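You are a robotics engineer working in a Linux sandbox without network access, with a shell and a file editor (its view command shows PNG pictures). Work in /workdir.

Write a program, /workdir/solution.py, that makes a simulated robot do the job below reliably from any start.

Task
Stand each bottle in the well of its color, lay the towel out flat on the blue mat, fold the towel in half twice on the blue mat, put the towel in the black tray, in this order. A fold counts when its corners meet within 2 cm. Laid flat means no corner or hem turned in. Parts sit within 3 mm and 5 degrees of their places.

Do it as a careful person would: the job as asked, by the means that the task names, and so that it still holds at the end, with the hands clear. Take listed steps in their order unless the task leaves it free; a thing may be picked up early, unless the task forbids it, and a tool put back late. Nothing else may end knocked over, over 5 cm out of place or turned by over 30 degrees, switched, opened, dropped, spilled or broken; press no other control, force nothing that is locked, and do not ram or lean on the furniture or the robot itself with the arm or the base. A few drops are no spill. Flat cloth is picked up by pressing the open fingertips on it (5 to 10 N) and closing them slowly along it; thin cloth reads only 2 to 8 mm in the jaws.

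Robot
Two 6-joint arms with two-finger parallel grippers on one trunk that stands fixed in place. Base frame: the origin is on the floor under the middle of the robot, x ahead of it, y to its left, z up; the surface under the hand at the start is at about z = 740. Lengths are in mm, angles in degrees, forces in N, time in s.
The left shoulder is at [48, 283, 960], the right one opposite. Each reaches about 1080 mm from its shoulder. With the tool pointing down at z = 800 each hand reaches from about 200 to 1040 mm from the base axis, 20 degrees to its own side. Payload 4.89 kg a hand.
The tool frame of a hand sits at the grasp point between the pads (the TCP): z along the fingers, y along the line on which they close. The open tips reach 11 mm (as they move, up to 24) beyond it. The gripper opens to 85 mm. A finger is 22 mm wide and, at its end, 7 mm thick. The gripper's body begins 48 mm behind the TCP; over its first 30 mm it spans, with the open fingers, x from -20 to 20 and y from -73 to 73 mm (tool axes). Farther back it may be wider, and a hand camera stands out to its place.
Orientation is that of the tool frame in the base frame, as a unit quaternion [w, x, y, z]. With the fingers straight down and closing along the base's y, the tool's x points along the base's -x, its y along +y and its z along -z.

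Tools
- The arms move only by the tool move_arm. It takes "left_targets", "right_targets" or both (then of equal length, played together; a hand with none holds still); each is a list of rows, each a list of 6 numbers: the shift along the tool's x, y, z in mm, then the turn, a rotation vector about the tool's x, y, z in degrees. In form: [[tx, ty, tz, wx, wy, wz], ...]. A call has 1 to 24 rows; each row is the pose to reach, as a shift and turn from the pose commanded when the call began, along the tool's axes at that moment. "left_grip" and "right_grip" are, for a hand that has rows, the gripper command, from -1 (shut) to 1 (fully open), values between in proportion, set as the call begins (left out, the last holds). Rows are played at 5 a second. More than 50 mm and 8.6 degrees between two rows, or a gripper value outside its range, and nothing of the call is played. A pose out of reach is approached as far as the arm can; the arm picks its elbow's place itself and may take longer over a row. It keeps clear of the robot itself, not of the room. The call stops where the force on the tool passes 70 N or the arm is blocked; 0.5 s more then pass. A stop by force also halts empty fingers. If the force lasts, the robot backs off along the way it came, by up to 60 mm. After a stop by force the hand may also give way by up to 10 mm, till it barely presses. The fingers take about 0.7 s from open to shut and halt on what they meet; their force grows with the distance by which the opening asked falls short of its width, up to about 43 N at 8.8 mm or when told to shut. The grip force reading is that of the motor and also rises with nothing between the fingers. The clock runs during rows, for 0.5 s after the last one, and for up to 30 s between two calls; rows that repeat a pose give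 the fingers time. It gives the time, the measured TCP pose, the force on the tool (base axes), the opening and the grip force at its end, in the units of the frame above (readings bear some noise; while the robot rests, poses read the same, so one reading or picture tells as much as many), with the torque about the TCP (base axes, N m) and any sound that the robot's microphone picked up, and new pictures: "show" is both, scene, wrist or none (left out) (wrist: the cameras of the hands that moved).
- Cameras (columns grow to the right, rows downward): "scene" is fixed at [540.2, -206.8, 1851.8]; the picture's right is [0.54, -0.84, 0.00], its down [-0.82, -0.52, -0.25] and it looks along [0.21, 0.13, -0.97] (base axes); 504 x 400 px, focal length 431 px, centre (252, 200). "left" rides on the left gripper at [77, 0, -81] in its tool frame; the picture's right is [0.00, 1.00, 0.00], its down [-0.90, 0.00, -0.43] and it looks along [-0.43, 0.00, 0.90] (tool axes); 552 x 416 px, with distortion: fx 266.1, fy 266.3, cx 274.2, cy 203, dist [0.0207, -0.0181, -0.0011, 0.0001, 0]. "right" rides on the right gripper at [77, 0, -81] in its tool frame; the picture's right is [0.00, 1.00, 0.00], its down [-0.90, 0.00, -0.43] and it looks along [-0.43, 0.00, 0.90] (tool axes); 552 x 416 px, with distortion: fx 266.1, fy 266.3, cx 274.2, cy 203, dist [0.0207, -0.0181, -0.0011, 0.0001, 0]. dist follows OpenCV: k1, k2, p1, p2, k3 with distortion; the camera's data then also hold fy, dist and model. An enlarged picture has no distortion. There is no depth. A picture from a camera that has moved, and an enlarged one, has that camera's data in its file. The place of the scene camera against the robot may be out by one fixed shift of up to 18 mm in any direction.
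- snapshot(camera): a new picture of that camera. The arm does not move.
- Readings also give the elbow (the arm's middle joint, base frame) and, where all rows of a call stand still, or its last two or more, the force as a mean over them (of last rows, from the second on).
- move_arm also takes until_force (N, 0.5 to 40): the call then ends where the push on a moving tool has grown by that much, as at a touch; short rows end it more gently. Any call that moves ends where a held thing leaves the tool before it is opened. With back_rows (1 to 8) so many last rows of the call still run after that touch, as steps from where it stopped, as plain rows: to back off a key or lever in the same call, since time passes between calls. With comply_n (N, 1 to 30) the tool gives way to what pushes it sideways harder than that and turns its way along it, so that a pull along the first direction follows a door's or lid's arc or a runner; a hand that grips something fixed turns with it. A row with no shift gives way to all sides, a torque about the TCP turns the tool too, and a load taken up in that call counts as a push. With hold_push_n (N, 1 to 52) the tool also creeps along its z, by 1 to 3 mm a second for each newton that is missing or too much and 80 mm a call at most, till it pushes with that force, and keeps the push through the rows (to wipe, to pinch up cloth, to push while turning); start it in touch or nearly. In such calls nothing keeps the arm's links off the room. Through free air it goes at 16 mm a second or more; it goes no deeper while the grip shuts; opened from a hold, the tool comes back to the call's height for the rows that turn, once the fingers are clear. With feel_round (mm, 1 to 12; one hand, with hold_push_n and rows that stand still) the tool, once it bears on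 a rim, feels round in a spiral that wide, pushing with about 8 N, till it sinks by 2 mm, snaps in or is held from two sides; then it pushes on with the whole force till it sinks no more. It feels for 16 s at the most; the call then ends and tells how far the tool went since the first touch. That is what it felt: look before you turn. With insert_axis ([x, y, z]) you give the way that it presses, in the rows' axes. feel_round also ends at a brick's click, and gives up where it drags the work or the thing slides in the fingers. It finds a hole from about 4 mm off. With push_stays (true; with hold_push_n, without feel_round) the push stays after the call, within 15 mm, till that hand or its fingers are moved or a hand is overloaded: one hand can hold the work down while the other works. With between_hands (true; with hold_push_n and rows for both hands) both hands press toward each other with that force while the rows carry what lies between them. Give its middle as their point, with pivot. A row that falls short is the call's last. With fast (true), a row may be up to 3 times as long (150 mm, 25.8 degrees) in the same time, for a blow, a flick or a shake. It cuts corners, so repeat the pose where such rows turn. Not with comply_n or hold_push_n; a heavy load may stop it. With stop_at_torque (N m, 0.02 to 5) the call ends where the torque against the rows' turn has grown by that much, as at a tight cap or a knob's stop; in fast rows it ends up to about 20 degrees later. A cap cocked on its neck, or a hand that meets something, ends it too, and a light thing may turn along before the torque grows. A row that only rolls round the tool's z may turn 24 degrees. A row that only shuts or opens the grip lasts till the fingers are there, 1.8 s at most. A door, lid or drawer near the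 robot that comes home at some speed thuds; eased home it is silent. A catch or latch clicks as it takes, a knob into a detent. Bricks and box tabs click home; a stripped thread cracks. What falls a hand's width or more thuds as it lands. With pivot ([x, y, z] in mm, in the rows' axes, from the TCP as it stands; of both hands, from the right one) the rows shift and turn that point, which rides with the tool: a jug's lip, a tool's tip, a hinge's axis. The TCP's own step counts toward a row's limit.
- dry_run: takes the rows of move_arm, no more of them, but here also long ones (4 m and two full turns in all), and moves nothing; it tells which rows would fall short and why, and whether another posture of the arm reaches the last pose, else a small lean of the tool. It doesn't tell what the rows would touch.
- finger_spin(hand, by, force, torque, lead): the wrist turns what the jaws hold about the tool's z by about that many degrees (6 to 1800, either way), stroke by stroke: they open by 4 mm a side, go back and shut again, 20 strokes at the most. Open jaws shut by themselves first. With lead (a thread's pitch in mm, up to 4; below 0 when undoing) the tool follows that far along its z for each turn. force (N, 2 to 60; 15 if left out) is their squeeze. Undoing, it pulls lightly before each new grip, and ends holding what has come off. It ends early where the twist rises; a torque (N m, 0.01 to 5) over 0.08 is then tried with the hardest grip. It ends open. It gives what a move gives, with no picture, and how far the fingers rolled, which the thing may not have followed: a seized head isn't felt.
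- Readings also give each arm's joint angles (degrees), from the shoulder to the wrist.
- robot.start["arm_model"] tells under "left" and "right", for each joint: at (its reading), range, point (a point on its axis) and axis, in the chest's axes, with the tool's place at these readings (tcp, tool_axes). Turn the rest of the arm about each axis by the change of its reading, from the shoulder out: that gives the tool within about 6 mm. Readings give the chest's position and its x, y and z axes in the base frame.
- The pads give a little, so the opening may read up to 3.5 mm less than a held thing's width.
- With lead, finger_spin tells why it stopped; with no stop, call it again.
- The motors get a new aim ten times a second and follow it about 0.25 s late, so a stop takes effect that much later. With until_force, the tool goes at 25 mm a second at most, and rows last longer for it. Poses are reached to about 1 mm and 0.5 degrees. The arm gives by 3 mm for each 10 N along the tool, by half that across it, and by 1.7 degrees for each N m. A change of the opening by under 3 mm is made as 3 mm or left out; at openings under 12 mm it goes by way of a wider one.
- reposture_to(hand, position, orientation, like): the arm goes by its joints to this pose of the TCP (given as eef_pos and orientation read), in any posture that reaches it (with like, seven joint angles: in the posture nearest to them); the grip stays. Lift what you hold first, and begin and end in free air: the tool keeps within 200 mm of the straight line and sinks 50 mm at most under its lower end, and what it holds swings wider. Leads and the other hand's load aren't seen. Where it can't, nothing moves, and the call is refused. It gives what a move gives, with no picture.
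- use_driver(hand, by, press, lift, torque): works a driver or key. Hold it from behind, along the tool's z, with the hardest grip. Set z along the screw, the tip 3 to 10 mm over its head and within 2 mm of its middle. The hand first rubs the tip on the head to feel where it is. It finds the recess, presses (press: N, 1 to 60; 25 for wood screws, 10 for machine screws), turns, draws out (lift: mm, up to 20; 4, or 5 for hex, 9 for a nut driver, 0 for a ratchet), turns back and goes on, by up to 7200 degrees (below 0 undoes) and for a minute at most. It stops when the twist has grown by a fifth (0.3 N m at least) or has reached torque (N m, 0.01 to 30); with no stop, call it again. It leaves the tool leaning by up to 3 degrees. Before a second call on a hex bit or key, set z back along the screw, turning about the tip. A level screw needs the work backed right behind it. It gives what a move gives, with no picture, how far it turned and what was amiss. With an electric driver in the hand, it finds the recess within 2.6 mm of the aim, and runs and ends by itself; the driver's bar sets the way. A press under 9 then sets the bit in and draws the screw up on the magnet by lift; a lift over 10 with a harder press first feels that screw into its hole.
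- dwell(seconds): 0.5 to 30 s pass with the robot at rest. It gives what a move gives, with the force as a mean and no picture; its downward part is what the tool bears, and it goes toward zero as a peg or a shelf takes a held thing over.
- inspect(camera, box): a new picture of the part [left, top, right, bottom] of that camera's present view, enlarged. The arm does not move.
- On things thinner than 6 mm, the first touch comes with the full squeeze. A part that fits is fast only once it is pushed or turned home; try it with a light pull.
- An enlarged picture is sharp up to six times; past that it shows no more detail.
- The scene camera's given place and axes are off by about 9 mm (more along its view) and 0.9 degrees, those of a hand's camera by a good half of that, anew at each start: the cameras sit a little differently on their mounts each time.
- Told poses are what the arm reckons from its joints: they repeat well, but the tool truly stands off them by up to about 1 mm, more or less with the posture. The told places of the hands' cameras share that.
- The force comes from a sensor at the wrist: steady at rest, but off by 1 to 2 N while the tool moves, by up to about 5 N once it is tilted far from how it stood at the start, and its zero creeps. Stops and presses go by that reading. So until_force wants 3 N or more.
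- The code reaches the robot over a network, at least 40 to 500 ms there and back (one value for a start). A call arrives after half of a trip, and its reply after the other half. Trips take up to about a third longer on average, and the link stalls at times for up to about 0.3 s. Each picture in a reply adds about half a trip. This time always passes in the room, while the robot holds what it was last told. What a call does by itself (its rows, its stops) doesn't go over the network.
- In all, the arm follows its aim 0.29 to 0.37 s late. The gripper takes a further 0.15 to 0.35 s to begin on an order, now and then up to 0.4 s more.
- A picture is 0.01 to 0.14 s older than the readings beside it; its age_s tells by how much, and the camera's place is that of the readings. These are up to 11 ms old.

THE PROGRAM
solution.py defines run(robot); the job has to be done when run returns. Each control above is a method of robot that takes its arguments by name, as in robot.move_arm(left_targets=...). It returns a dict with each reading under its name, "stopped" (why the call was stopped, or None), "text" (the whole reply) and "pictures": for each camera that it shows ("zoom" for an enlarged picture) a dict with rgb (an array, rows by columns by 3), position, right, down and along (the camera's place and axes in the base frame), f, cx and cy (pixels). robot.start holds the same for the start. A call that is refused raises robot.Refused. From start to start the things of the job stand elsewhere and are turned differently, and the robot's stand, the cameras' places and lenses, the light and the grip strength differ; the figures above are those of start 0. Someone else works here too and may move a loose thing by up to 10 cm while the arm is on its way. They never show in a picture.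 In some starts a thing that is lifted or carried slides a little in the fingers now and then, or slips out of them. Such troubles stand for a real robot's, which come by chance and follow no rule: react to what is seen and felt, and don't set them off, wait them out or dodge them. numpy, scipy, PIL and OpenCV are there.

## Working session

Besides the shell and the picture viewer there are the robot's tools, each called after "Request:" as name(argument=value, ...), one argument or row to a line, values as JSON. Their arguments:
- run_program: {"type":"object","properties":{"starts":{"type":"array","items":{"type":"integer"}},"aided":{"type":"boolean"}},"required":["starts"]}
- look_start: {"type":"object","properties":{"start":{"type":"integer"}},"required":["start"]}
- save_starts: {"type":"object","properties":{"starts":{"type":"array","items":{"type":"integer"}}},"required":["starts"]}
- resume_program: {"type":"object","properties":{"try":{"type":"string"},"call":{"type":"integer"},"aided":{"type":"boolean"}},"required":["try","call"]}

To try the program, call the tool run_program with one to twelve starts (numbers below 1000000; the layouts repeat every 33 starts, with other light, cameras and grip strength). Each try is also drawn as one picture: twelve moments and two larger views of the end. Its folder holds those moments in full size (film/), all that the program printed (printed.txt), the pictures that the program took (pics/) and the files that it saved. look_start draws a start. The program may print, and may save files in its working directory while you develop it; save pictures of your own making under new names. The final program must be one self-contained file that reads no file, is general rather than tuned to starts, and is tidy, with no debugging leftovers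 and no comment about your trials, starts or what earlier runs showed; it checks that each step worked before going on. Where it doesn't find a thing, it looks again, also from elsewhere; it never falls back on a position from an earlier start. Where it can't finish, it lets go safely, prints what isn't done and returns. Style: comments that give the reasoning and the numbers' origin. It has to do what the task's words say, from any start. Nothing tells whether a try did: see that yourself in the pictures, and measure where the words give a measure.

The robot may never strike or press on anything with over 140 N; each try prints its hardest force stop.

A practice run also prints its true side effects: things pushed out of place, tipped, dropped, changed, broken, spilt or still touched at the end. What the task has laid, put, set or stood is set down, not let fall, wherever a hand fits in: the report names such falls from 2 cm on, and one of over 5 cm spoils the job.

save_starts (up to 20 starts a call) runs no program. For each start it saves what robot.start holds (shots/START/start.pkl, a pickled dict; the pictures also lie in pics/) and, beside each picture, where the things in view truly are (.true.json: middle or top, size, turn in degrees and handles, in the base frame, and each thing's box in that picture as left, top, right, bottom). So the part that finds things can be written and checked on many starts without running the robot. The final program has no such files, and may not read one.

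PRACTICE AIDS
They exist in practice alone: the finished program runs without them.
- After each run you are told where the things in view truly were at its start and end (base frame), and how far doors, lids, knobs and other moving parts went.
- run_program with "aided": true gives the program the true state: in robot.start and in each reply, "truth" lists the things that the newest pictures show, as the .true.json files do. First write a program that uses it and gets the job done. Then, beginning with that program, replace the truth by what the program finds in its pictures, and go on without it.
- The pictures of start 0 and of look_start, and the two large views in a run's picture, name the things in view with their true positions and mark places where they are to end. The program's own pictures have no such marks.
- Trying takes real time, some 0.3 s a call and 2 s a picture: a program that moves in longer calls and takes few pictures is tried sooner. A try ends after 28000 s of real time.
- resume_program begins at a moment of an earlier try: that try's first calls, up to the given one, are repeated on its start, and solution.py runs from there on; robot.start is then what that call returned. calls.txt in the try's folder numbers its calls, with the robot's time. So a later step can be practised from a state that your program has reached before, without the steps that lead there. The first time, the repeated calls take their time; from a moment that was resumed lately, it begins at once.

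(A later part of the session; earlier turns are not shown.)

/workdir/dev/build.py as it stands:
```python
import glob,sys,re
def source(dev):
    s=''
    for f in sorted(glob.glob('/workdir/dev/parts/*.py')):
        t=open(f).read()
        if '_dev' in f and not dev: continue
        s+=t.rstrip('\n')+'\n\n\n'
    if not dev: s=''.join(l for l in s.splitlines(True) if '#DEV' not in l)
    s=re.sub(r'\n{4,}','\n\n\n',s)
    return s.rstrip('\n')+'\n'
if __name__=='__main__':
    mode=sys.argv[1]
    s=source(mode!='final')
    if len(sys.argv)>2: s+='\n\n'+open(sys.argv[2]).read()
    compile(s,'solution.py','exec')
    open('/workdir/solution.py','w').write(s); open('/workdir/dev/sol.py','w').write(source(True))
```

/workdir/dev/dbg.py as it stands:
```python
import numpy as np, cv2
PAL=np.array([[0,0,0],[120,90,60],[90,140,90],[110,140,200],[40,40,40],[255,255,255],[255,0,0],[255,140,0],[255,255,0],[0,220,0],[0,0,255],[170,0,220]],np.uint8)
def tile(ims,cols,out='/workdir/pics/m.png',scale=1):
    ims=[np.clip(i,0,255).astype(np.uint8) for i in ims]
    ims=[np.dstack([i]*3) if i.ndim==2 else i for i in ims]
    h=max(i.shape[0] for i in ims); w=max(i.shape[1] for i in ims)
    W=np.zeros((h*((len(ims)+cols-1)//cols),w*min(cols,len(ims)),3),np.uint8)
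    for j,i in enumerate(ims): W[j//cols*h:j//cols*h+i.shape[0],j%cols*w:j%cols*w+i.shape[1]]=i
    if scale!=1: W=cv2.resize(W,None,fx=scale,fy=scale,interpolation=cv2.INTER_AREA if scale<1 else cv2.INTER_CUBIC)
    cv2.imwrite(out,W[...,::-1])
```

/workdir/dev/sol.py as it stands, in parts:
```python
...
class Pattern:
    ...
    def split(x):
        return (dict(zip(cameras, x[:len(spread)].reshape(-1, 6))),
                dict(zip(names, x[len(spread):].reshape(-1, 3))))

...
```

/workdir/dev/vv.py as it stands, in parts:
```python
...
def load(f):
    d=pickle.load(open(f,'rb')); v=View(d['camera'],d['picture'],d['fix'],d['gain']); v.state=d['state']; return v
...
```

View /workdir/pics/m.png

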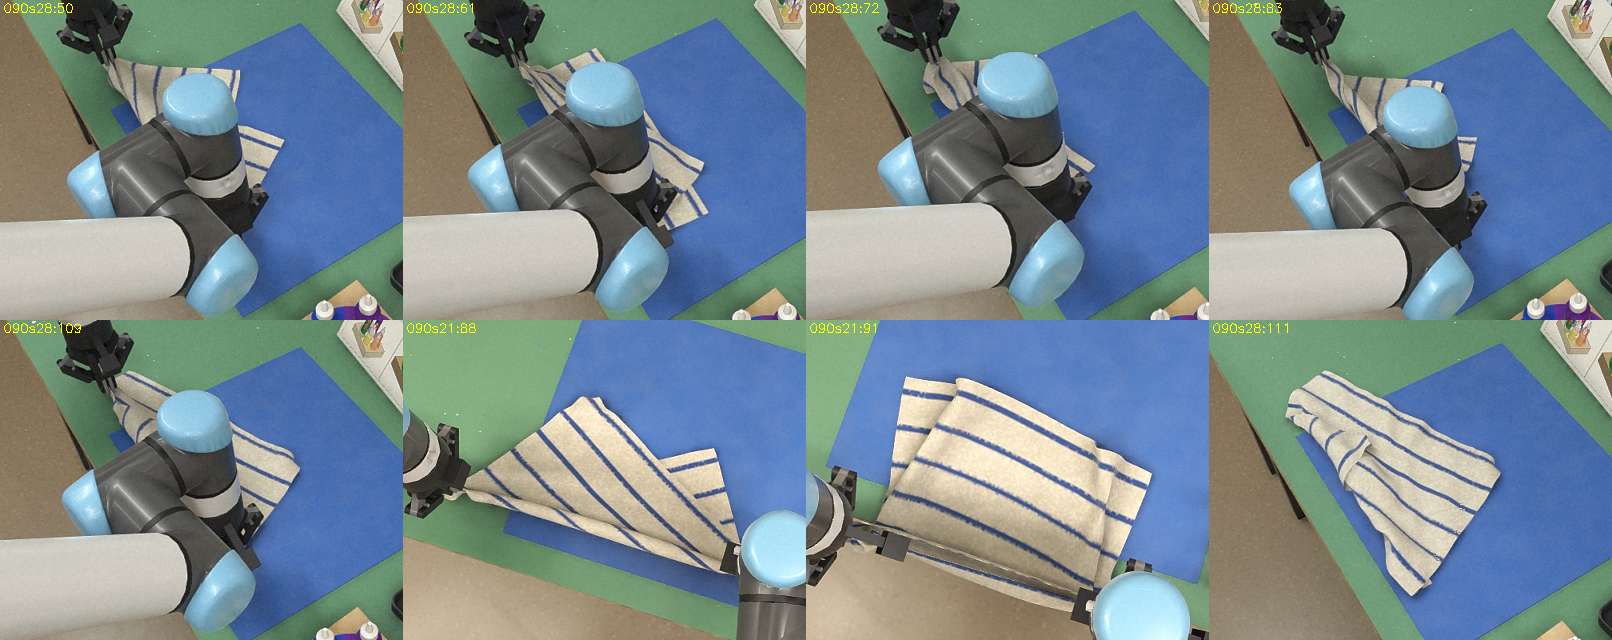

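```bash
cd /workdir/dev; cat > q.py <<'E'
from vv import *
import os
for d in sorted(glob.glob('../shots/*'),key=lambda s:int(s.split('/')[-1]))[:20]:
    s=pickle.load(open(d+'/start.pkl','rb')); print(d.split('/')[-1],np.array(s['pictures']['scene']['position']).round().astype(int).tolist(),end='; ')
for d in sorted(glob.glob('../runs/090_start*')):
    print(d[-2:],np.array(load(d+'/v001.pkl').told_position).round().astype(int).tolist(),end='; ')
print()
for it,px in (('090_start21/v073',[(200,150),(250,200),(170,110),(290,200)]),('090_start21/v072',[(250,150),(300,150),(350,100)]),('090_start21/v071',[(250,200),(300,150)]),('090_start21/v123',[(200,150),(250,200)]),('090_start28/v050',[(100,300),(150,320),(310,225),(230,110)])):
    v=load(f'../runs/{it}.pkl'); raw=v.rgb/v.gain
    print(it,v.gain.round(2).tolist(),[(np.median(raw[y-3:y+4,x-3:x+4].reshape(-1,3),0).astype(int).tolist(),round(float(np.median(v.rgb[y-3:y+4,x-3:x+4,0]/v.rgb[y-3:y+4,x-3:x+4,2])),2)) for x,y in px])
E
python3 q.py; grep -h -A6 "^span" ../runs/089_start*/log.txt ../runs/090_start*/log.txt | grep -oE "area \S+ open \S+" | awk '{printf "%.2f/%s ",$2,$4}'
```

```text
0 [540, -207, 1852]; 1 [577, 197, 1820]; 2 [561, -40, 1858]; 3 [579, -222, 1856]; 4 [567, 219, 1813]; 5 [606, -101, 1863]; 6 [576, 190, 1840]; 7 [582, 326, 1808]; 8 [605, 64, 1853]; 9 [556, 268, 1812]; 10 [595, 94, 1846]; 11 [535, 243, 1813]; 12 [440, -92, 1813]; 13 [552, 234, 1808]; 14 [591, -270, 1841]; 15 [549, -480, 1814]; 16 [541, 142, 1806]; 17 [630, -280, 1825]; 18 [623, -145, 1834]; 19 [495, 266, 1822]; 20 [396, 102, 2178]; 21 [542, -93, 1846]; 22 [626, 248, 1813]; 23 [622, -256, 1852]; 24 [659, -183, 1868]; 25 [605, -174, 1850]; 26 [521, -470, 1804]; 27 [597, -264, 1851]; 28 [502, -703, 1635]; 29 [488, 165, 1813]; 30 [649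, -397, 1807]; 31 [584, 0, 1848]; 
090_start21/v073 [0.86, 0.86, 0.88] [([227, 222, 202], 1.1), ([227, 222, 200], 1.11), ([227, 223, 205], 1.09), ([228, 222, 201], 1.12)]
090_start21/v072 [0.8, 0.8, 0.79] [([251, 247, 218], 1.17), ([252, 250, 226], 1.11), ([255, 252, 226], 1.14)]
090_start21/v071 [0.71, 0.74, 0.72] [([243, 228, 208], 1.11), ([253, 239, 207], 1.2)]
090_start21/v123 [0.89, 0.89, 0.91] [([241, 237, 214], 1.1), ([238, 234, 209], 1.12)]
090_start28/v050 [0.96, 0.93, 0.89] [([205, 202, 193], 1.15), ([210, 204, 194], 1.16), ([167, 158, 141], 1.2), ([148, 201, 229], 0.7)]
0.47/0.93 0.71/0.97 0.32/0.74 0.53/0.71 0.72/0.94 0.41/0.90 0.32/0.92 0.51/0.91 0.45/0.92 0.39/0.93 0.49/0.82 0.39/0.92 0.48/0.83 0.69/1.00 0.49/0.83 0.69/0.86 0.46/0.68 0.23/0.96 0.58/0.72 0.63/0.92 0.41/0.83 0.69/0.99 0.72/0.99 0.44/0.93 0.69/0.97 0.50/0.81 0.70/0.90 0.43/0.89 0.72/0.92 0.34/0.87 0.54/0.92 0.47/0.89 0.72/0.94 0.47/0.80 0.68/0.91 0.58/0.74 0.66/0.93 0.48/0.80 0.63/0.89 0.44/0.88 0.42/0.97 0.45/0.80 0.67/0.94 0.43/0.85 0.66/0.92 0.71/0.94 0.39/0.89 0.59/0.97 0.46/0.94 0.63/0.89 0.45/0.87 0.71/0.97 0.45/0.80 0.64/0.98 0.47/0.92 0.71/0.97 0.44/0.79 0.68/0.72 0.43/0.85 0.40/0.78 0.63/0.91 0.45/0.87 0.70/0.96 0.40/0.47 0.17/0.72 0.35/0.44 0.37/0.65 0.29/0.38 0.08/0.67 0.32/0.45 0.13/0.74 0.44/0.44 0.47/0.75 0.73/0.71 0.46/0.81 0.44/0.69 0.55/0.89 0.77/0.74 0.69/0.96 0.41/0.86 0.70/0.98 0.41/0.84 0.68/0.96 
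```

```bash
cd /workdir/dev; grep -h "^bottle " ../runs/089_start*/log.txt ../runs/090_start*/log.txt | sed -E 's/.*axis=array\(\[([^]]*)\]\)\) (.{4}).*/\1 \2/' | awk '{u=($(NF-1)=="1.")?"up":"ly"; print u, int($NF*20)/20}' | sort | uniq -c | tr '\n' ';'; echo; sed -n 1,58p parts/10_vision.py; sed -n 175,215p parts/10_vision.py; cat xp.py; ls r_*.py
```

```text
      7 ly 0.6;      5 ly 0.65;      1 ly 0.85;      1 ly 0.95;      1 up 0.5;      1 up 0.55;      2 up 0.6;      5 up 0.65;      4 up 0.7;      8 up 0.75;      8 up 0.8;     17 up 0.85;     32 up 0.9;    151 up 0.95;
# ---------------------------------------------------------------- geometry

UP = np.array([0.0, 0.0, 1.0])
TABLE_Z = 740.0     # given with the task; every contact is still made by feel
MAT_Z = 742.0       # the mat is 2 mm thick
CADDY_Z = 776.0     # the caddy is a block 36 mm high


def unit(v):
    v = np.asarray(v, float)
    return v / np.maximum(np.linalg.norm(v, axis=-1, keepdims=True), 1e-9)


def dist(a, b):
    return float(np.linalg.norm(np.subtract(a, b)))


def polar(degrees):
    a = np.radians(degrees)
    return np.stack([np.cos(a), np.sin(a)], -1)


def heading(v):
    return float(np.degrees(np.arctan2(v[1], v[0])))


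def wrap(degrees, period=360.0):
    return (degrees + period / 2) % period - period / 2


def left_of(v):
    v = np.asarray(v, float)
    return np.stack([-v[..., 1], v[..., 0]], -1)


def cross(a, b):
    return (left_of(a) * b).sum(-1)


def at_height(xy, z):
    xy = np.asarray(xy, float)[..., :2]
    return np.concatenate([xy, np.broadcast_to(z, xy.shape[:-1])[..., None]], -1)


def turned(xy, degrees):
    """Points of the plane turned about the origin (both arguments broadcast)."""
    d = polar(degrees)
    xy = np.asarray(xy, float)
    return xy[..., :1] * d + xy[..., 1:2] * left_of(d)


def placed(xy, pose):
    """Points given in the frame of a thing that lies at pose (x, y, turn)."""
    return np.asarray(pose[:2]) + turned(xy, pose[2])


def local(xy, pose):
    return turned(np.asarray(xy, float)[..., :2] - np.asarray(pose[:2]), -pose[2])
    def label_at(self, points):
        return self._look_up(self.labels, points, UNSEEN)

    def burnt_at(self, points):
        return self._look_up(self.burnt, points, False)

    def color_at(self, points):
        """Colors at a two-dimensional array of points."""
        pixels = self.project(points).astype(np.float32)
        return cv2.remap(self.rgb, pixels[..., 0], pixels[..., 1], cv2.INTER_LINEAR,
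                         borderMode=cv2.BORDER_REPLICATE)

    def pixel_size(self, point):
        return dist(point, self.position) / self.focal[0]

    def find_edges(self, points, normals, inner, reach):
        """Looks along each normal, `reach` mm to both sides, for the step from the class `inner`
        to something else. Returns the steps' offsets (mm) and which of them are clear."""
        steps = np.linspace(-reach, reach, 41)
        line = points[:, None] + normals[:, None] * steps[:, None]
        colors = self.color_at(line)
        start, change = colors[:, :4].mean(1), colors[:, -4:].mean(1) - colors[:, :4].mean(1)
        contrast = np.linalg.norm(change, axis=1)
        share = np.einsum("nkc,nc->nk", colors - start[:, None], change) / np.maximum(contrast, 1)[:, None] ** 2
        # The area under a sharpened step gives its place to a fraction of a pixel.
        offsets = reach * (1 - 2 * np.clip(2.5 * share - 0.75, 0, 1).mean(1))
        first, last = self.label_at(line[:, 2]), self.label_at(line[:, -3])
        clear = (first == inner) & (last != UNSEEN) & (last != inner) & (contrast > 15)
        return offsets, clear & (np.abs(offsets) < 0.75 * reach), last


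# ---------------------------------------------------------------- flat things: mat, caddy, tray

class Pattern:
    """A flat thing as seen from above: spots of known color to search by, and edges (point,
    outward normal, class inside, class outside or UNSEEN for any) to measure by."""

    def __init__(self, z, period, spots, edges):
        self.z, self.period = z, period
        self.spots, self.spot_labels = (np.array(column) for column in zip(*spots))
        self.edges, self.normals, self.inner, self.outer = (np.array(column) for column in zip(*edges))
# helpers for experiments (appended after the dev build)
def resume(robot, folder, calls=0):
    robot = Spy(robot); _CALLS[0] = calls
    d = _pickle.load(open(f"/workdir/runs/{folder}/bench.pkl", "rb"))
    robot.start.setdefault("arm_model", d["arm_model"])
    body = Body(robot); bench = Bench(body)
    body.fixes = d["fixes"]; bench.poses = d["poses"]; bench.bottles = {c: Bottle(*b) for c, b in d["bottles"].items()}
    bench.near_edge = d.get("near_edge", bench.poses["mat"][0] - 208)
    dump_bench(bench)
    return body, bench

P = lambda *p: np.array(p, float)
import os
def claim(n):
    for k in range(n):
        try:
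            os.close(os.open(f"/workdir/dev/claims/{k}", os.O_CREAT | os.O_EXCL)); return k
        except FileExistsError: pass
    return 0

def true_corners():
    return np.array([t for t in _TRUTH[0] if t["name"] == "towel"][0]["own_corners"], float)

def snap(body, hand, note=""):
    v = body._view(hand, body.robot.snapshot(camera=hand)["pictures"][hand]); tlog(note, f"v{v.number}"); return v
r_all.py
r_bottles.py
r_f1.py
r_fold2.py
r_land.py
r_pin.py
r_tray_cross.py
```

```bash
cd /workdir/dev; wc -l parts/*.py; cat mk.sh; cat r_all.py; cat r_bottles.py; cat ed.py
```

```text
     7 parts/00_head.py
   111 parts/05_dev.py
   334 parts/10_vision.py
   214 parts/20_motion.py
   119 parts/30_bottle_vision.py
   173 parts/35_cloth_vision.py
   245 parts/40_bench.py
   265 parts/50_bottles.py
   249 parts/60_cloth.py
   175 parts/70_spread.py
    99 parts/75_hem.py
   172 parts/80_fold.py
   107 parts/85_tray.py
   100 parts/90_run.py
  2370 total
#!/bin/bash
cd /workdir/dev; cat xp.py $1 > /tmp/runner.py; python3 build.py dev /tmp/runner.py
_run = run
def run(robot):
    MAX_STEPS[0] = 30
    LIMIT[0] = 3400
    try: _run(robot)
    except DevStop: print("dev stop")
    except GiveUp as e: print("gave up", e)
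def run(robot):
    LIMIT[0] = 600
    body = Body(robot); bench = Bench(body)
    bench.survey()
    left = BottleSorter(bench).run()
    bench.park(rest=2, show="scene")
    _pickle.dump(dict(fixes=body.fixes, poses=bench.poses, bottles={c: tuple(b) for c, b in bench.bottles.items()}, arm_model=robot.start["arm_model"]), open("bench.pkl", "wb"))
    print("left over", left, body.state["clock"], _time.time() - _T0)
def sub(f,a,b,n=1):
    f='/workdir/dev/parts/'+f if '/' not in f else f
    s=open(f).read(); assert s.count(a)==n,(f,a,s.count(a)); open(f,'w').write(s.replace(a,b))
def between(f,a,b,new):
    f='/workdir/dev/parts/'+f if '/' not in f else f
    s=open(f).read(); assert s.count(a)==1,(f,a,s.count(a)); i=s.index(a); j=s.index(b,i) if b else len(s)
    open(f,'w').write(s[:i]+new+s[j:])
```

```bash
cd /workdir/dev; cat parts/50_bottles.py
```

```text
# ---------------------------------------------------------------- step 1: the bottles

class BottleSorter:
    """Stands each bottle in its well. The right hand fills the caddy; a bottle that it cannot
    take there in one go (too far off, or lying) is first moved to a free spot of the mat."""

    GRIP_HEIGHT = 72.0      # the pads then hold the body's top 18 mm, and the nozzle clears the palm
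    GRIP_HEIGHT_LYING = 52.0
    APPROACH_WIDTH = 52.0   # 9 mm of room on either side of the bottle
    GRIP_WIDTH = 13.0       # asked of the fingers: less than any part of the bottle, so a loss shows
    RELEASE_WIDTH = 44.0    # enough to let go between the bottles in the caddy
    ROOM = 4.0              # least gap between the hand and anything else

    def __init__(self, bench):
        self.bench, self.body = bench, bench.body

    def run(self):
        """Takes the bottles in the order of the instruction card. Returns the colors left over."""
        tries = dict.fromkeys(COLOR_NAMES, 0)
        while True:
            if not self.bench.astray():
                self.bench.check_wells()
            waiting = [color for color in self.bench.astray() if tries[color] < 12]
            if not waiting:
                return self.bench.astray()
            color = min(waiting, key=lambda c: tries[c] // 4)       # a hard one waits for more room
            tries[color] += 1
            log("== bottle", COLOR_NAMES[color], tries[color])  #DEV
            if color not in self.bench.bottles or not self.advance(self.bench.bottles[color]):
                self.bench.recount_bottles()

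    # ---- planning

    def room(self, hand, pose, width, color):
        """Gap round the hand at this pose; negative if it does not fit or cannot get there."""
        arm = self.body.arms[hand]
        if not (arm.reaches(pose) and arm.reaches(self.hover(pose))):
            return -1.0
        points = pose.point + hand_points(width) @ pose.axes.T
        if points[:, 2].min() < self.bench.surface_z(pose.point) + 1:
            return -1.0
        return self.bench.clearance(points, skip=color)

    @staticmethod
    def hover(pose):
        """80 mm back, where the fingertips are above the nozzles and the camera sees the bottle."""
        return pose.shifted(35 * UP - 45 * pose.axes[:, 2])

    def grasp_pose(self, bottle, yaw, tilt):
        """The fingers always close level and across the bottle; the hand leans about that line."""
        if bottle.upright:
            return Pose(bottle.point(self.GRIP_HEIGHT), tool_axes(yaw, tilt))
        axes = tool_axes(heading(bottle.axis) + yaw, tilt, heading(-bottle.axis))
        return Pose(bottle.point(self.GRIP_HEIGHT_LYING) - 14 * axes[:, 2], axes)

    def grasps(self, bottle, tilts, ideal=0):
        """The ways to take a bottle, best first: hand, yaw and tilt."""
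        found = []
        for hand in HANDS:
            for yaw, tilt in grid(np.arange(0, 360, 10 if bottle.upright else 180), tilts):
                pose = self.grasp_pose(bottle, yaw, tilt)
                room = self.room(hand, pose, self.APPROACH_WIDTH, bottle.color)
                if room > self.ROOM:
                    roll = abs(self.body.arms[hand].posture(pose)[3])
                    cost = abs(tilt - ideal) + 20 * (hand == "left") + 3 * max(0, 14 - room) + 0.04 * roll
                    found.append((cost, hand, yaw, tilt))
        return [way[1:] for way in sorted(found)]

    def placing_pose(self, hand, grasp, bottle, goal):
        """The best pose in which the hand puts the bottle, as held in `grasp`, like `goal`; or None."""
        if goal.upright:
            erect = rotation(turn_between(bottle.axis, UP))
            matrices = [rotation(UP * turn) @ erect for turn in range(-180, 180, 5)]
        else:
            matrices = [rotation(UP * (heading(goal.axis) - heading(bottle.axis)))]
        best, best_cost = None, np.inf
        for matrix in matrices:
            pose = Pose(goal.foot + matrix @ (grasp.point - bottle.foot), matrix @ grasp.axes)
            room = self.room(hand, pose, self.RELEASE_WIDTH, bottle.color)
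            if room > 1:
                rolls = [self.body.arms[hand].coordinates(p)[6] for p in (grasp, pose)]
                cost = 6 * max(0, 12 - room) + 0.05 * abs(rolls[1] - rolls[0])
                if cost < best_cost:
                    best, best_cost = pose, cost
        return best

    def free_spots(self, bottle, lying=False):
        """Places for a bottle on the mat, nearest first, from which the right hand can take it:
        standing, or lying with its nozzle toward that shoulder."""
        arm, goals = self.body.arms["right"], []
        for spot in at_height(placed(grid(around(140, 35), around(175, 35)), self.bench.poses["mat"]), MAT_Z):
            goal = Bottle(bottle.color, spot, UP)
            if lying:
                axis = at_height(unit((arm.base - spot)[:2]), 0.0)
                goal = Bottle(bottle.color, spot + BOTTLE_RADIUS * UP - axis * BOTTLE_HEIGHT / 2, axis)
            if (self.bench.clearance(goal.point(np.array([[10], [55], [100]])), bottle.color) > 50
                    and self.bench.inside("mat", MAT_SIZE, goal.point(np.array([[0], [BOTTLE_HEIGHT]])), -15).all()
                    and arm.reaches(Pose(spot + UP * 150, tool_axes(0)), spare=40)):
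                goals.append(goal)
        return sorted(goals, key=lambda goal: dist(goal.foot, bottle.foot))

    def plan(self, bottle):
        """Hand, yaw, tilt and where to take the bottle; None if there is no way."""
        if bottle.upright:
            ways = self.grasps(bottle, (0, 15, -15, 25, -25, 35, -35, 45, -45))
            direct = [way for way in ways[:12] if way[0] == "right" and abs(way[2]) <= 15]
            options = [(direct, [self.bench.at_home(bottle.color)]), (ways[:6], self.free_spots(bottle)[:25])]
        else:
            # With the tips leaned toward its bottom a quarter turn stands it up. If the nozzle
            # points away, the arm cannot lean so: the bottle is first laid down the other way round.
            options = [(self.grasps(bottle, (30, 38, 45, 52, 60), 45)[:6], self.free_spots(bottle)[:25]),
                       (self.grasps(bottle, (0, -15, -30, -45, 15)), self.free_spots(bottle, lying=True))]
        for ways, goals in options:
            for (hand, yaw, tilt), goal in itertools.product(ways, goals):
                if self.placing_pose(hand, self.grasp_pose(bottle, yaw, tilt), bottle, goal):
                    return hand, yaw, tilt, goal
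        return None

    # ---- doing

    def advance(self, bottle):
        """One pick and place. False if afterwards it is not known where the bottle is."""
        plan = self.plan(bottle)
        log("plan", plan and (*plan[:3], "well" if self.bench.in_well(plan[3]) else "stand" if plan[3].upright else "turn"))  #DEV
        if plan is None:
            return False
        hand, yaw, tilt, goal = plan
        self.bench.park([other for other in HANDS if other != hand])
        if bottle.upright:
            self.bench.travel({hand: self.hover(self.grasp_pose(bottle, yaw, tilt))}, height=900.0,
                              widths={hand: self.APPROACH_WIDTH}, rest=2, show="wrist")
            view = self.body.view(hand)
        else:       # from the leaning hand it would be seen end on
            view = self.bench.look_from({hand: (bottle.point(50)[0] + 20, bottle.point(50)[1], 900, 0)})[hand]
        seen = self.look_again(view, bottle)
        if seen is None:
            return False
        grasp = self.grasp_pose(seen, yaw, tilt)
        if dist(seen.foot, bottle.foot) > 10 or self.room(hand, grasp, self.APPROACH_WIDTH, seen.color) < 1:
            return True     # things have moved: plan anew
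        held = self.take(hand, seen, grasp)
        return held is not None and self.place(hand, held, goal)

    def look_again(self, view, bottle):
        """Measures the bottle from near by, and notes where its neighbours are now."""
        bench = self.bench
        places = bench.free_places(bottle.foot, 200)
        for color, other in list(bench.bottles.items()):
            if color != bottle.color and other.upright and not bench.in_well(other):
                found, score = find_bottle(view, color, places)
                if score > 0.8:
                    bench.bottles[color] = found
        for reach, least in ((12, 0.45), (130, 0.7)) if bottle.upright else ((130, 0.5),):
            found, score = find_bottle(view, bottle.color, bench.free_places(bottle.foot, reach), not bottle.upright)
            log("seen", found, score, truth(self.body, COLOR_NAMES[bottle.color] + " sq"))  #DEV
            if score > least:
                bench.bottles[bottle.color] = found
                return found
        return None

    def holds(self, hand):
        """The pads give, so the 34 mm body reads 30 to 34 mm and the cap 19 to 22."""
        return 17 < self.body.width(hand) < 38

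    def by_cap(self, hand):
        return self.body.width(hand) < 28

    def take(self, hand, bottle, grasp):
        """Grips the bottle. Returns it in the tool's frame, or None with the hand clear again."""
        body, guard = self.body, {}
        if not bottle.upright:      # the tips come within 6 mm of the mat
            self.bench.travel({hand: self.hover(grasp)}, height=900.0, widths={hand: self.APPROACH_WIDTH})
            guard = {"until_force": 10.0}
        if not body.move({hand: [self.hover(grasp), grasp]}, step=20, rest=1, **guard):
            body.settle(hand, grasp, within=1.0)
        if dist(body.pose(hand).point, grasp.point) < 6:
            body.stay([hand], widths={hand: self.GRIP_WIDTH})
        if self.by_cap(hand) or not self.holds(hand):
            self.let_go(hand, self.APPROACH_WIDTH)
            return None
        point, axes = body.pose(hand)
        centred = np.array([1.0, 0.0, 1.0])     # the closing fingers centre it between them
        return Bottle(bottle.color, (bottle.foot - point) @ axes * centred, unit(bottle.axis @ axes * centred))

    def let_go(self, hand, width, **options):
        self.body.stay([hand], widths={hand: width})
        self.body.move({hand: self.hover(self.body.pose(hand))}, step=25, **options)

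    def carried(self, hand, held):
        """Where the held bottle is. If the opening has shrunk, it has slid down to its shoulder."""
        point, axes = self.body.pose(hand)
        slide = 22.0 * self.by_cap(hand)
        return Bottle(held.color, point + axes @ held.point(-slide), axes @ held.axis)

    def place(self, hand, held, goal):
        """Carries the bottle to the goal and sets it down there."""
        body, bench = self.body, self.bench
        bench.bottles.pop(held.color, None)
        to_well = bench.in_well(goal)
        depth = CADDY_Z - WELL_FLOOR_Z if to_well else 0.0
        for _ in range(4):
            pose = self.placing_pose(hand, body.pose(hand), self.carried(hand, held), goal)
            if pose is None:
                break
            far = dist(body.pose(hand).point[:2], pose.point[:2]) > 12 or not self.carried(hand, held).upright
            bench.travel({hand: pose.shifted(UP * (depth + 36))}, height=Bench.TRAVEL_Z if far else 0.0,
                         rest=2, show="wrist" if to_well else None)
            if to_well and self.holds(hand):
                if not bench.check_caddy(body.view(hand)):
                    break
                goal = bench.at_home(held.color)
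            near = dist(self.carried(hand, held).foot[:2], goal.foot[:2]) < 12
            if self.holds(hand) and near and self.lower(hand, held, goal, depth):
                return self.release(hand, goal)
            if not self.holds(hand):
                return False
        return self.put_back(hand, held) if to_well else self.set_down_here(hand)

    def set_down_here(self, hand):
        self.body.move({hand: self.body.pose(hand).raised_to(MAT_Z)}, step=10, until_force=5.0)
        self.let_go(hand, self.APPROACH_WIDTH)
        return False

    def put_back(self, hand, held):
        """The well was not to be had: stands the bottle on the mat, and finds the caddy anew."""
        bottle = self.carried(hand, held)
        goals = [goal for goal in self.free_spots(bottle) if self.placing_pose(hand, self.body.pose(hand), bottle, goal)]
        done = self.place(hand, held, goals[0]) if goals else self.set_down_here(hand)
        self.bench.refind_caddy()
        return done

    def lower(self, hand, held, goal, depth):
        """Lowers the bottle by feel, as it may have slid by up to 15 mm, into a well of this depth
        or onto the mat. False, and lifted again, if it sticks."""
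        body = self.body
        bottle, grasp = self.carried(hand, held), body.pose(hand)
        true = rotation(turn_between(bottle.axis, goal.axis))
        final = Pose(goal.foot + true @ (grasp.point - bottle.foot), true @ grasp.axes)
        entry = final.shifted(UP * (depth + 20))
        body.move({hand: entry}, step=8, rest=1)
        body.settle(hand, entry)
        body.move({hand: final.shifted(-5 * UP)}, step=4, until_force=5.0)

        def height():
            return self.carried(hand, held).foot[2] - goal.foot[2]

        if depth and height() > 20 and self.holds(hand):
            # It sits on the rim: feel round for the well, then go on down.
            before = height()
            body.stay([hand], hold_push_n=10.0, feel_round=4.0, insert_axis=[float(c) for c in -held.axis])
            if before - height() > 3:
                body.move({hand: body.pose(hand).shifted(-(height() + 5) * UP)}, step=4, until_force=6.0)
        log("lowered to", self.carried(hand, held).foot, truth(self.body, COLOR_NAMES[held.color] + " sq"))  #DEV
        if height() < 21 and self.holds(hand):
            return True
        body.move({hand: body.pose(hand).raised_to(entry.point[2] + 16)}, step=15)
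        return False

    def release(self, hand, goal):
        """Lets go, and looks whether the bottle stands where it should."""
        self.let_go(hand, self.RELEASE_WIDTH, rest=2, show="wrist" if goal.upright else None)
        if goal.upright and not stands_there(self.body.view(hand), goal):
            return False
        self.bench.bottles[goal.color] = goal
        return True
```

```bash
cd /workdir/dev; cat parts/30_bottle_vision.py
```

```text
# ---------------------------------------------------------------- finding bottles

# A bottle's radius at heights above its bottom, measured in pictures: body, shoulder, cap, nozzle.
BOTTLE_RADIUS, BOTTLE_HEIGHT = 17.0, 112.0
BOTTLE_PROFILE = ((0, 68, 80, 92, 95, 112), (17, 17, 11, 11, 5, 2.5))


class Bottle(NamedTuple):
    color: int
    foot: np.ndarray    # middle of its bottom
    axis: np.ndarray

    @property
    def upright(self):
        return self.axis[2] > 0.9

    def point(self, height):
        return self.foot + self.axis * height

    def distance(self, points):
        """Roughly how far points are outside the bottle."""
        height = (points - self.foot) @ self.axis
        inside = np.clip(height, 0, BOTTLE_HEIGHT)
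        radial = np.linalg.norm(points - self.point(height[..., None]), axis=-1) - np.interp(inside, *BOTTLE_PROFILE)
        return np.where(height == inside, radial, np.hypot(np.maximum(radial, 0), height - inside))


def facing(view, feet, axes):
    """Unit vectors across the bottles: toward the camera, and sideways."""
    toward = view.position - feet
    toward = unit(toward - axes * (toward * axes).sum(-1, keepdims=True))
    return toward, np.cross(axes, toward)


def bottle_scores(view, color, feet, axes, sunk=False):
    """How well a bottle at each place explains the picture, from 0 to 1. Of one that is `sunk`
    in a well only the top counts, as the rest is hidden and its own color lies all round it."""
    toward, side = facing(view, feet, axes)

    def labels(spots):      # height, radius, angle from the side that faces the camera
        h, r, (c, s) = spots[:, 0:1], spots[:, 1:2], polar(spots[:, 2]).T[..., None]
        return view.label_at(feet[:, None] + h * axes[:, None] + r * (c * toward[:, None] + s * side[:, None]))

    cap = labels(np.r_[grid([87], [10], [-40, 0, 40]), grid([93, 104], [0], [0])]) == WHITE
    if sunk:    # blurred with the cap, the narrow blue shoulder looks as pale as the mat
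        shoulder = labels(grid([70], [15], around(80, 40)))
        return ((shoulder == color) | (shoulder == MAT) & (color == BLUE)).mean(1) * cap.mean(1)
    body = labels(np.r_[grid([8, 25, 42, 60], [16], [-40, 0, 40]), grid([71], [15], [-45, 0, 45])]) == color
    beside = labels(np.r_[grid([10, 35, 60], [24], [-90, 90]), grid([-9], [21], [-25, 25])]) != color
    beside_cap = labels(grid([108], [15], [-90, 90])) != WHITE
    return body.mean(1) * (0.4 + 0.6 * cap.mean(1)) * (0.3 + 0.6 * beside.mean(1) + 0.1 * beside_cap.mean(1))


def stands_there(view, bottle):
    feet = bottle.foot + at_height(grid(*[around(3, 1.5)] * 2), 0.0)
    score = bottle_scores(view, bottle.color, feet, np.broadcast_to(UP, feet.shape), sunk=True).max()
    log("stands", COLOR_NAMES[bottle.color], round(score, 2))  #DEV
    return score > 0.5


def bottle_edges(view, bottle):
    """Outline of a bottle for this camera: points, outward normals, tangents and classes inside."""
    toward, side = facing(view, bottle.foot, bottle.axis)
    offset = view.position - bottle.foot
    graze = np.degrees(np.arccos(min(BOTTLE_RADIUS / max(offset @ toward, 1), 1)))
    flanks = grid(np.arange(6, 64, 4), [BOTTLE_RADIUS], [-graze, graze])
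    bottom = grid([0.5], [16.3], np.arange(-60, 61, 8))
    collar = grid([80.5], [11], np.arange(-60, 61, 12))
    crown = grid([92], [11], [105, 115, 125, 135, -105, -115, -125, -135])
    spots = np.r_[flanks, bottom, collar, crown]
    c, s = polar(spots[:, 2]).T[..., None]
    radial = c * toward + s * side
    points = bottle.point(spots[:, 0:1]) + spots[:, 1:2] * radial
    tangents = np.cross(bottle.axis, radial)
    tangents[:len(flanks)] = bottle.axis
    # The normals are set square to the line of sight, so that a millimetre is one on the picture too.
    normals = unit(np.cross(tangents, points - view.position))
    normals *= np.sign((normals * radial).sum(1, keepdims=True))
    inner = np.repeat([bottle.color, WHITE], [len(flanks) + len(bottom), len(collar) + len(crown)])
    return points, normals, inner


def fit_bottle(view, bottle):
    """Shifts and turns the bottle on the table till its outline fits. Returns it with the share
    of the outline that was found."""
    size = view.pixel_size(bottle.point(50))
    for reach in np.maximum([7, 5, 3.5, 3], 4 * size):
        points, normals, inner = bottle_edges(view, bottle)
        offsets, clear, _ = view.find_edges(points, normals, inner, reach)
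        if clear.sum() < 10:
            return bottle, 0.0
        pivot = bottle.point(34)
        effect = np.c_[normals[:, :2], cross((points - pivot)[:, :2], normals[:, :2]) * np.radians(1)][clear]
        step = least_squares(lambda x: np.r_[effect @ x - offsets[clear], 0.1 * x], np.zeros(3),
                             loss="soft_l1", f_scale=size / 2).x
        turn = rotation(UP * step[2])
        bottle = Bottle(bottle.color, pivot + turn @ (bottle.foot - pivot) + at_height(step, 0.0), turn @ bottle.axis)
    return bottle, float((clear & (np.abs(offsets) < 1.5)).mean())


def find_bottle(view, color, places, lying=False):
    """The bottle of this color, standing or lying at one of these points of the surface, and its score."""
    if lying:
        middles = places + UP * BOTTLE_RADIUS
        middles = middles[view.label_at(middles) == color]
        middles = middles[::len(middles) // 600 + 1]
        directions = at_height(polar(np.arange(0, 360, 10)), 0.0)
        axes = np.tile(directions, (len(middles), 1))
        feet = np.repeat(middles, len(directions), axis=0) - axes * 34
    else:
        feet = places[np.isin(view.label_at(places + UP * 20), (color, WHITE))]
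        axes = np.broadcast_to(UP, feet.shape)
    if not len(feet):
        return None, 0.0
    scores = bottle_scores(view, color, feet, axes)
    best = scores.argmax()
    bottle, outline = fit_bottle(view, Bottle(color, feet[best], axes[best]))
    score = max(scores[best], bottle_scores(view, color, bottle.foot[None], bottle.axis[None])[0])
    return bottle, score * min(1.0, 0.6 + outline)
```

```bash
cd /workdir/dev; cat parts/40_bench.py
```

```text
# ---------------------------------------------------------------- the work place

class GiveUp(Exception):
    """A step cannot be finished; the text says why."""


class Bench:
    """Where the mat, the caddy, the tray and the bottles are, and moves that keep clear of them."""

    TRAVEL_Z = 970.0    # a carried bottle then passes 38 mm over the tips of the others

    def __init__(self, body):
        self.body = body
        self.poses = {}
        self.bottles = {}
        self.near_edge = None

    # ---- getting about

    def route(self, hand, goal, height):
        """Up to `height`, across, and down to the goal."""
        arm, here = self.body.arms[hand], self.body.pose(hand)
        return [arm.nearest(here.raised_to(max(here.point[2], height))) if here.point[2] < height - 1 else here,
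                arm.nearest(goal.raised_to(height)) if goal.point[2] < height - 1 else goal, goal]

    def travel(self, goals, height=TRAVEL_Z, **options):
        return self.body.move({hand: self.route(hand, goal, height) for hand, goal in goals.items()}, **options)

    @staticmethod
    def rest_pose(hand):
        """Beside the trunk, where the arm hides nothing of the table from the scene camera."""
        return Pose(np.array([470.0, 520.0 * SIDE[hand], 1000.0]), tool_axes(0))

    def park(self, hands=HANDS, **options):
        """Hands that are very near each other are held up by the robot: those first step apart."""
        for _ in range(3):
            away = {hand: self.rest_pose(hand) for hand in hands
                    if dist(self.body.pose(hand).point, self.rest_pose(hand).point) > 20}
            if not away or not self.travel(away, **options):
                return
            middle = np.mean([self.body.pose(hand).point for hand in HANDS], axis=0)
            for hand in away:
                pose = self.body.pose(hand)
                self.body.move({hand: pose.shifted(at_height(30 * unit((pose.point - middle)[:2]) + [0, 40 * SIDE[hand]], 15.0))})

    def look_from(self, spots, **options):
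        """Pictures from the hands' cameras, the fingers pointing down at (x, y, z, yaw)."""
        goals = {hand: self.body.arms[hand].nearest(Pose(np.array(spot[:3], float), tool_axes(spot[3])))
                 for hand, spot in spots.items()}
        self.travel(goals, height=900.0, rest=2, show="wrist", widths=dict.fromkeys(spots, OPEN), **options)
        return {hand: self.body.view(hand) for hand in spots}

    def inside(self, name, size, points, margin=0.0):
        return (np.abs(local(points, self.poses[name])) < np.array(size) / 2 + margin).all(-1)

    def surface_z(self, points):
        """Height of what a thing would lie on."""
        z = np.where(self.inside("mat", MAT_SIZE, points), MAT_Z, TABLE_Z)
        return np.where(self.inside("tray", TRAY_SIZE, points), TRAY_FLOOR_Z, z)

    def clearance(self, points, skip=None):
        """Least distance of the points from the bottles (but one), the caddy and the instruction card,
        which leans back from about 30 mm behind the mat and ends short of the mat's right side."""
        gaps = [bottle.distance(points).min() for color, bottle in self.bottles.items() if color != skip]
        beyond = np.c_[np.abs(local(points, self.poses["caddy"])) - CADDY_SIZE / 2, points[:, 2] - CADDY_Z]
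        gaps.append(beyond.max(1).min())
        far, right = self.poses["mat"][:2] + [MAT_SIZE[0] / 2 + 30, -MAT_SIZE[1] / 2]
        gaps.append(np.maximum(far + 0.25 * (points[:, 2] - TABLE_Z) - points[:, 0], right - points[:, 1]).min())
        return min(gaps)

    # ---- the mat, the caddy and the tray

    def search(self, name, view, reach=None):
        """Finds a flat thing in a view, anywhere or near its last place: pose, score and sighting."""
        pattern = PATTERNS[name]
        step, turn = {"mat": (15, 6), "tray": (15, 10), "caddy": (12, 20)}[name]
        if reach is None:
            centres = grid(np.arange(600, 1040, step), np.arange(-750, 750, step))
            turns = np.arange(-90, pattern.period - 90, turn)
        else:
            centres = self.poses[name][:2] + grid(*[around(reach, step / 2)] * 2)
            turns = self.poses[name][2] + around(reach / 4, turn / 2) * (name != "mat")
        pose, score = pattern.search(view, centres, np.unique(turns))
        pose, sighting = pattern.measure(view, pose)
        return pose, score, sighting

    def find(self, name):
        """Looks for a flat thing with the scene camera and then from the hands, till it is found."""
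        for hand, y in ((None, 0), ("right", -380), ("right", -80), ("left", 250), (None, 0)):
            if hand is None:
                self.park(rest=2, show="scene")
                view = self.body.view("scene")
            else:
                self.park([other for other in HANDS if other != hand])
                view = self.look_from({hand: (780, y, 1080, 0)})[hand]
            pose, score, sighting = self.search(name, view)
            log("find", name, pose, score)  #DEV
            if score > 0.55:
                self.poses[name] = pose
                return view, name, sighting
        raise GiveUp(f"the {name} was not found")

    def survey(self):
        """Finds everything, and measures how the cameras sit: the wells leave a bottle about
        1 mm of play, while the cameras' given places are some 5 mm off. Seen from several
        sides and heights, the caddy and the mat only stay put with the right correction."""
        sightings = [self.find("mat"), self.find("caddy")]
        tray_view = self.find("tray")[0]
        (mat_x, mat_y, _), (caddy_x, caddy_y, _) = self.poses["mat"], self.poses["caddy"]
        overhead = []
        for left, right in (((1080, 0), (1020, 0)), ((1000, -80), (910, -80)),
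                            ((930, 10), (910, 0)), ((1000, 90), (910, 80))):
            views = self.look_from({"left": (mat_x - 60, max(mat_y + 110, caddy_y + 400), *left),
                                    "right": (caddy_x, caddy_y, *right)})
            overhead += views.values()
            for hand, name in (("left", "mat"), ("right", "caddy"), ("right", "mat")):
                _, score, sighting = self.search(name, views[hand], reach=45)
                if score > 0.35 and len(sighting[0]) > 25:
                    sightings.append((views[hand], name, sighting))
        self.calibrate(sightings)
        for view in overhead + [tray_view]:
            view.set_fix(self.body.fixes[view.camera])
        self.poses["tray"] = self.search("tray", tray_view, reach=60)[0]
        self.find_near_edge(sightings[0][0])
        self.find_bottles(COLOR_NAMES, overhead)

    def find_near_edge(self, view):
        """The x at which the table ends toward the robot; the mat's edge if that does not show."""
        mat_x, mat_y, _ = self.poses["mat"]
        xs = mat_x - MAT_SIZE[0] / 2 - np.arange(0, 150, 2.0)
        points = at_height(grid(xs, mat_y + around(400, 20)), TABLE_Z)
        share = (view.label_at(points) == TABLE).reshape(len(xs), -1).mean(1)
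        self.near_edge = xs[share >= 0.7 * share.max()].min()
        log("near edge", self.near_edge - mat_x)  #DEV

    def calibrate(self, sightings):
        """Fits the cameras' fixes. A sighting that fits badly (of a thing that was moved in
        between, say) is left out and the fit repeated."""
        poses = {name: self.poses[name] for name in ("mat", "caddy")}
        while True:
            fixes, found, misfits = fit_cameras(sightings, poses)
            log("calibrate", fixes, found, np.array(misfits) * 10)  #DEV
            if max(misfits) < 1.0 or len(sightings) <= 6:
                break
            sightings.pop(int(np.argmax(misfits)))
        self.body.fixes = fixes
        self.poses.update(found)

    def check_caddy(self, view):
        """Measures the caddy anew in a near view. False if it does not show there."""
        pattern = PATTERNS["caddy"]
        pose, sighting = pattern.measure(view, self.poses["caddy"])
        if pattern.scores(view, pose[None])[0] < 0.4:
            pose, score, sighting = self.search("caddy", view, reach=120)
            if score < 0.4:
                return False
        log("caddy", pose, len(sighting[0]), pattern.scores(view, pose[None])[0], truth(self.body, "caddy"))  #DEV
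        if len(sighting[0]) >= 40:
            self.move_caddy(pose)
        return True

    def move_caddy(self, pose):
        """Notes the caddy's new place; the bottles that stand in it go along."""
        for color, bottle in self.bottles.items():
            if self.in_well(bottle):
                self.bottles[color] = bottle._replace(foot=at_height(placed(WELLS[color], pose), bottle.foot[2]))
        self.poses["caddy"] = pose

    def check_tray(self, view):
        """Measures the tray anew, if enough of it shows."""
        pose, score, sighting = self.search("tray", view, reach=120)
        log("tray", self.poses["tray"], pose, score, len(sighting[0]), truth(self.body, "tray"))  #DEV
        if score > 0.5 and len(sighting[0]) > 40:
            self.poses["tray"] = pose

    def refind_caddy(self):
        old = self.poses["caddy"]
        self.find("caddy")
        new, self.poses["caddy"] = self.poses["caddy"], old
        self.move_caddy(new)

    # ---- the bottles

    def at_home(self, color):
        return Bottle(color, at_height(placed(WELLS[color], self.poses["caddy"]), WELL_FLOOR_Z), UP)

    def in_well(self, bottle):
        return bottle.upright and dist(bottle.foot, self.at_home(bottle.color).foot) < 6

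    def astray(self):
        return [color for color in COLOR_NAMES if color not in self.bottles or not self.in_well(self.bottles[color])]

    def check_wells(self):
        """Looks into the caddy from above and notes which bottles stand in their wells."""
        self.park(["left"])
        for again in (False, True):
            x, y, _ = self.poses["caddy"]
            view = self.look_from({"right": (x + 50, y, 1010, 0)})["right"]
            if self.check_caddy(view) or again:
                break
            self.refind_caddy()
        for color in COLOR_NAMES:
            if stands_there(view, self.at_home(color)):
                self.bottles[color] = self.at_home(color)
            elif color not in self.astray():
                del self.bottles[color]

    def free_places(self, centre=None, reach=130):
        """Points of the table's top, outside the caddy, where a bottle could be."""
        if centre is None:
            xy = grid(np.arange(560, self.poses["mat"][0] + 260, 5), np.arange(-780, 780, 5))
        else:
            xy = centre[:2] + grid(*[around(reach, 4)] * 2)
        xy = xy[~self.inside("caddy", CADDY_SIZE, xy, 8)]
        return at_height(xy, self.surface_z(xy))

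    def find_bottles(self, colors, views):
        """Finds bottles anywhere on the table. In one slanted view a standing bottle looks much
        like a lying one, so each candidate is judged by the three views that show it best."""
        places = self.free_places()
        for color in colors:
            found = [find_bottle(view, color, places, lying) for view in views for lying in (False, True)]
            best, best_score = None, 0.5
            for bottle, own_score in found:
                if own_score > 0.5:
                    scores = sorted(bottle_scores(view, color, bottle.foot[None], bottle.axis[None])[0] for view in views)
                    score = 0.9 * np.mean(scores[-3:]) + 0.1 * own_score
                    if score > best_score:
                        best, best_score = bottle, score
            log("bottle", COLOR_NAMES[color], best, best_score)  #DEV
            self.bottles.pop(color, None)
            if best is not None:
                self.bottles[color] = best

    def recount_bottles(self):
        """Looks over the whole table for the bottles that are not in their wells."""
        self.check_wells()
        mat_x, mat_y, _ = self.poses["mat"]
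        self.park(rest=2, show="scene")
        whole = self.body.view("scene")
        views = [self.body.close_up(whole, at_height(grid([560, 1080], [mat_y - 500, mat_y + 350]), TABLE_Z))]
        for shift in (0, 1):
            views += self.look_from({"left": (mat_x - 110 + 90 * shift, mat_y + 240 - 100 * shift, 1060, -30 * shift),
                                     "right": (mat_x - 20 - 90 * shift, mat_y - 200 - 100 * shift, 1060, 30 - 30 * shift)}).values()
        self.find_bottles(self.astray(), views)
```

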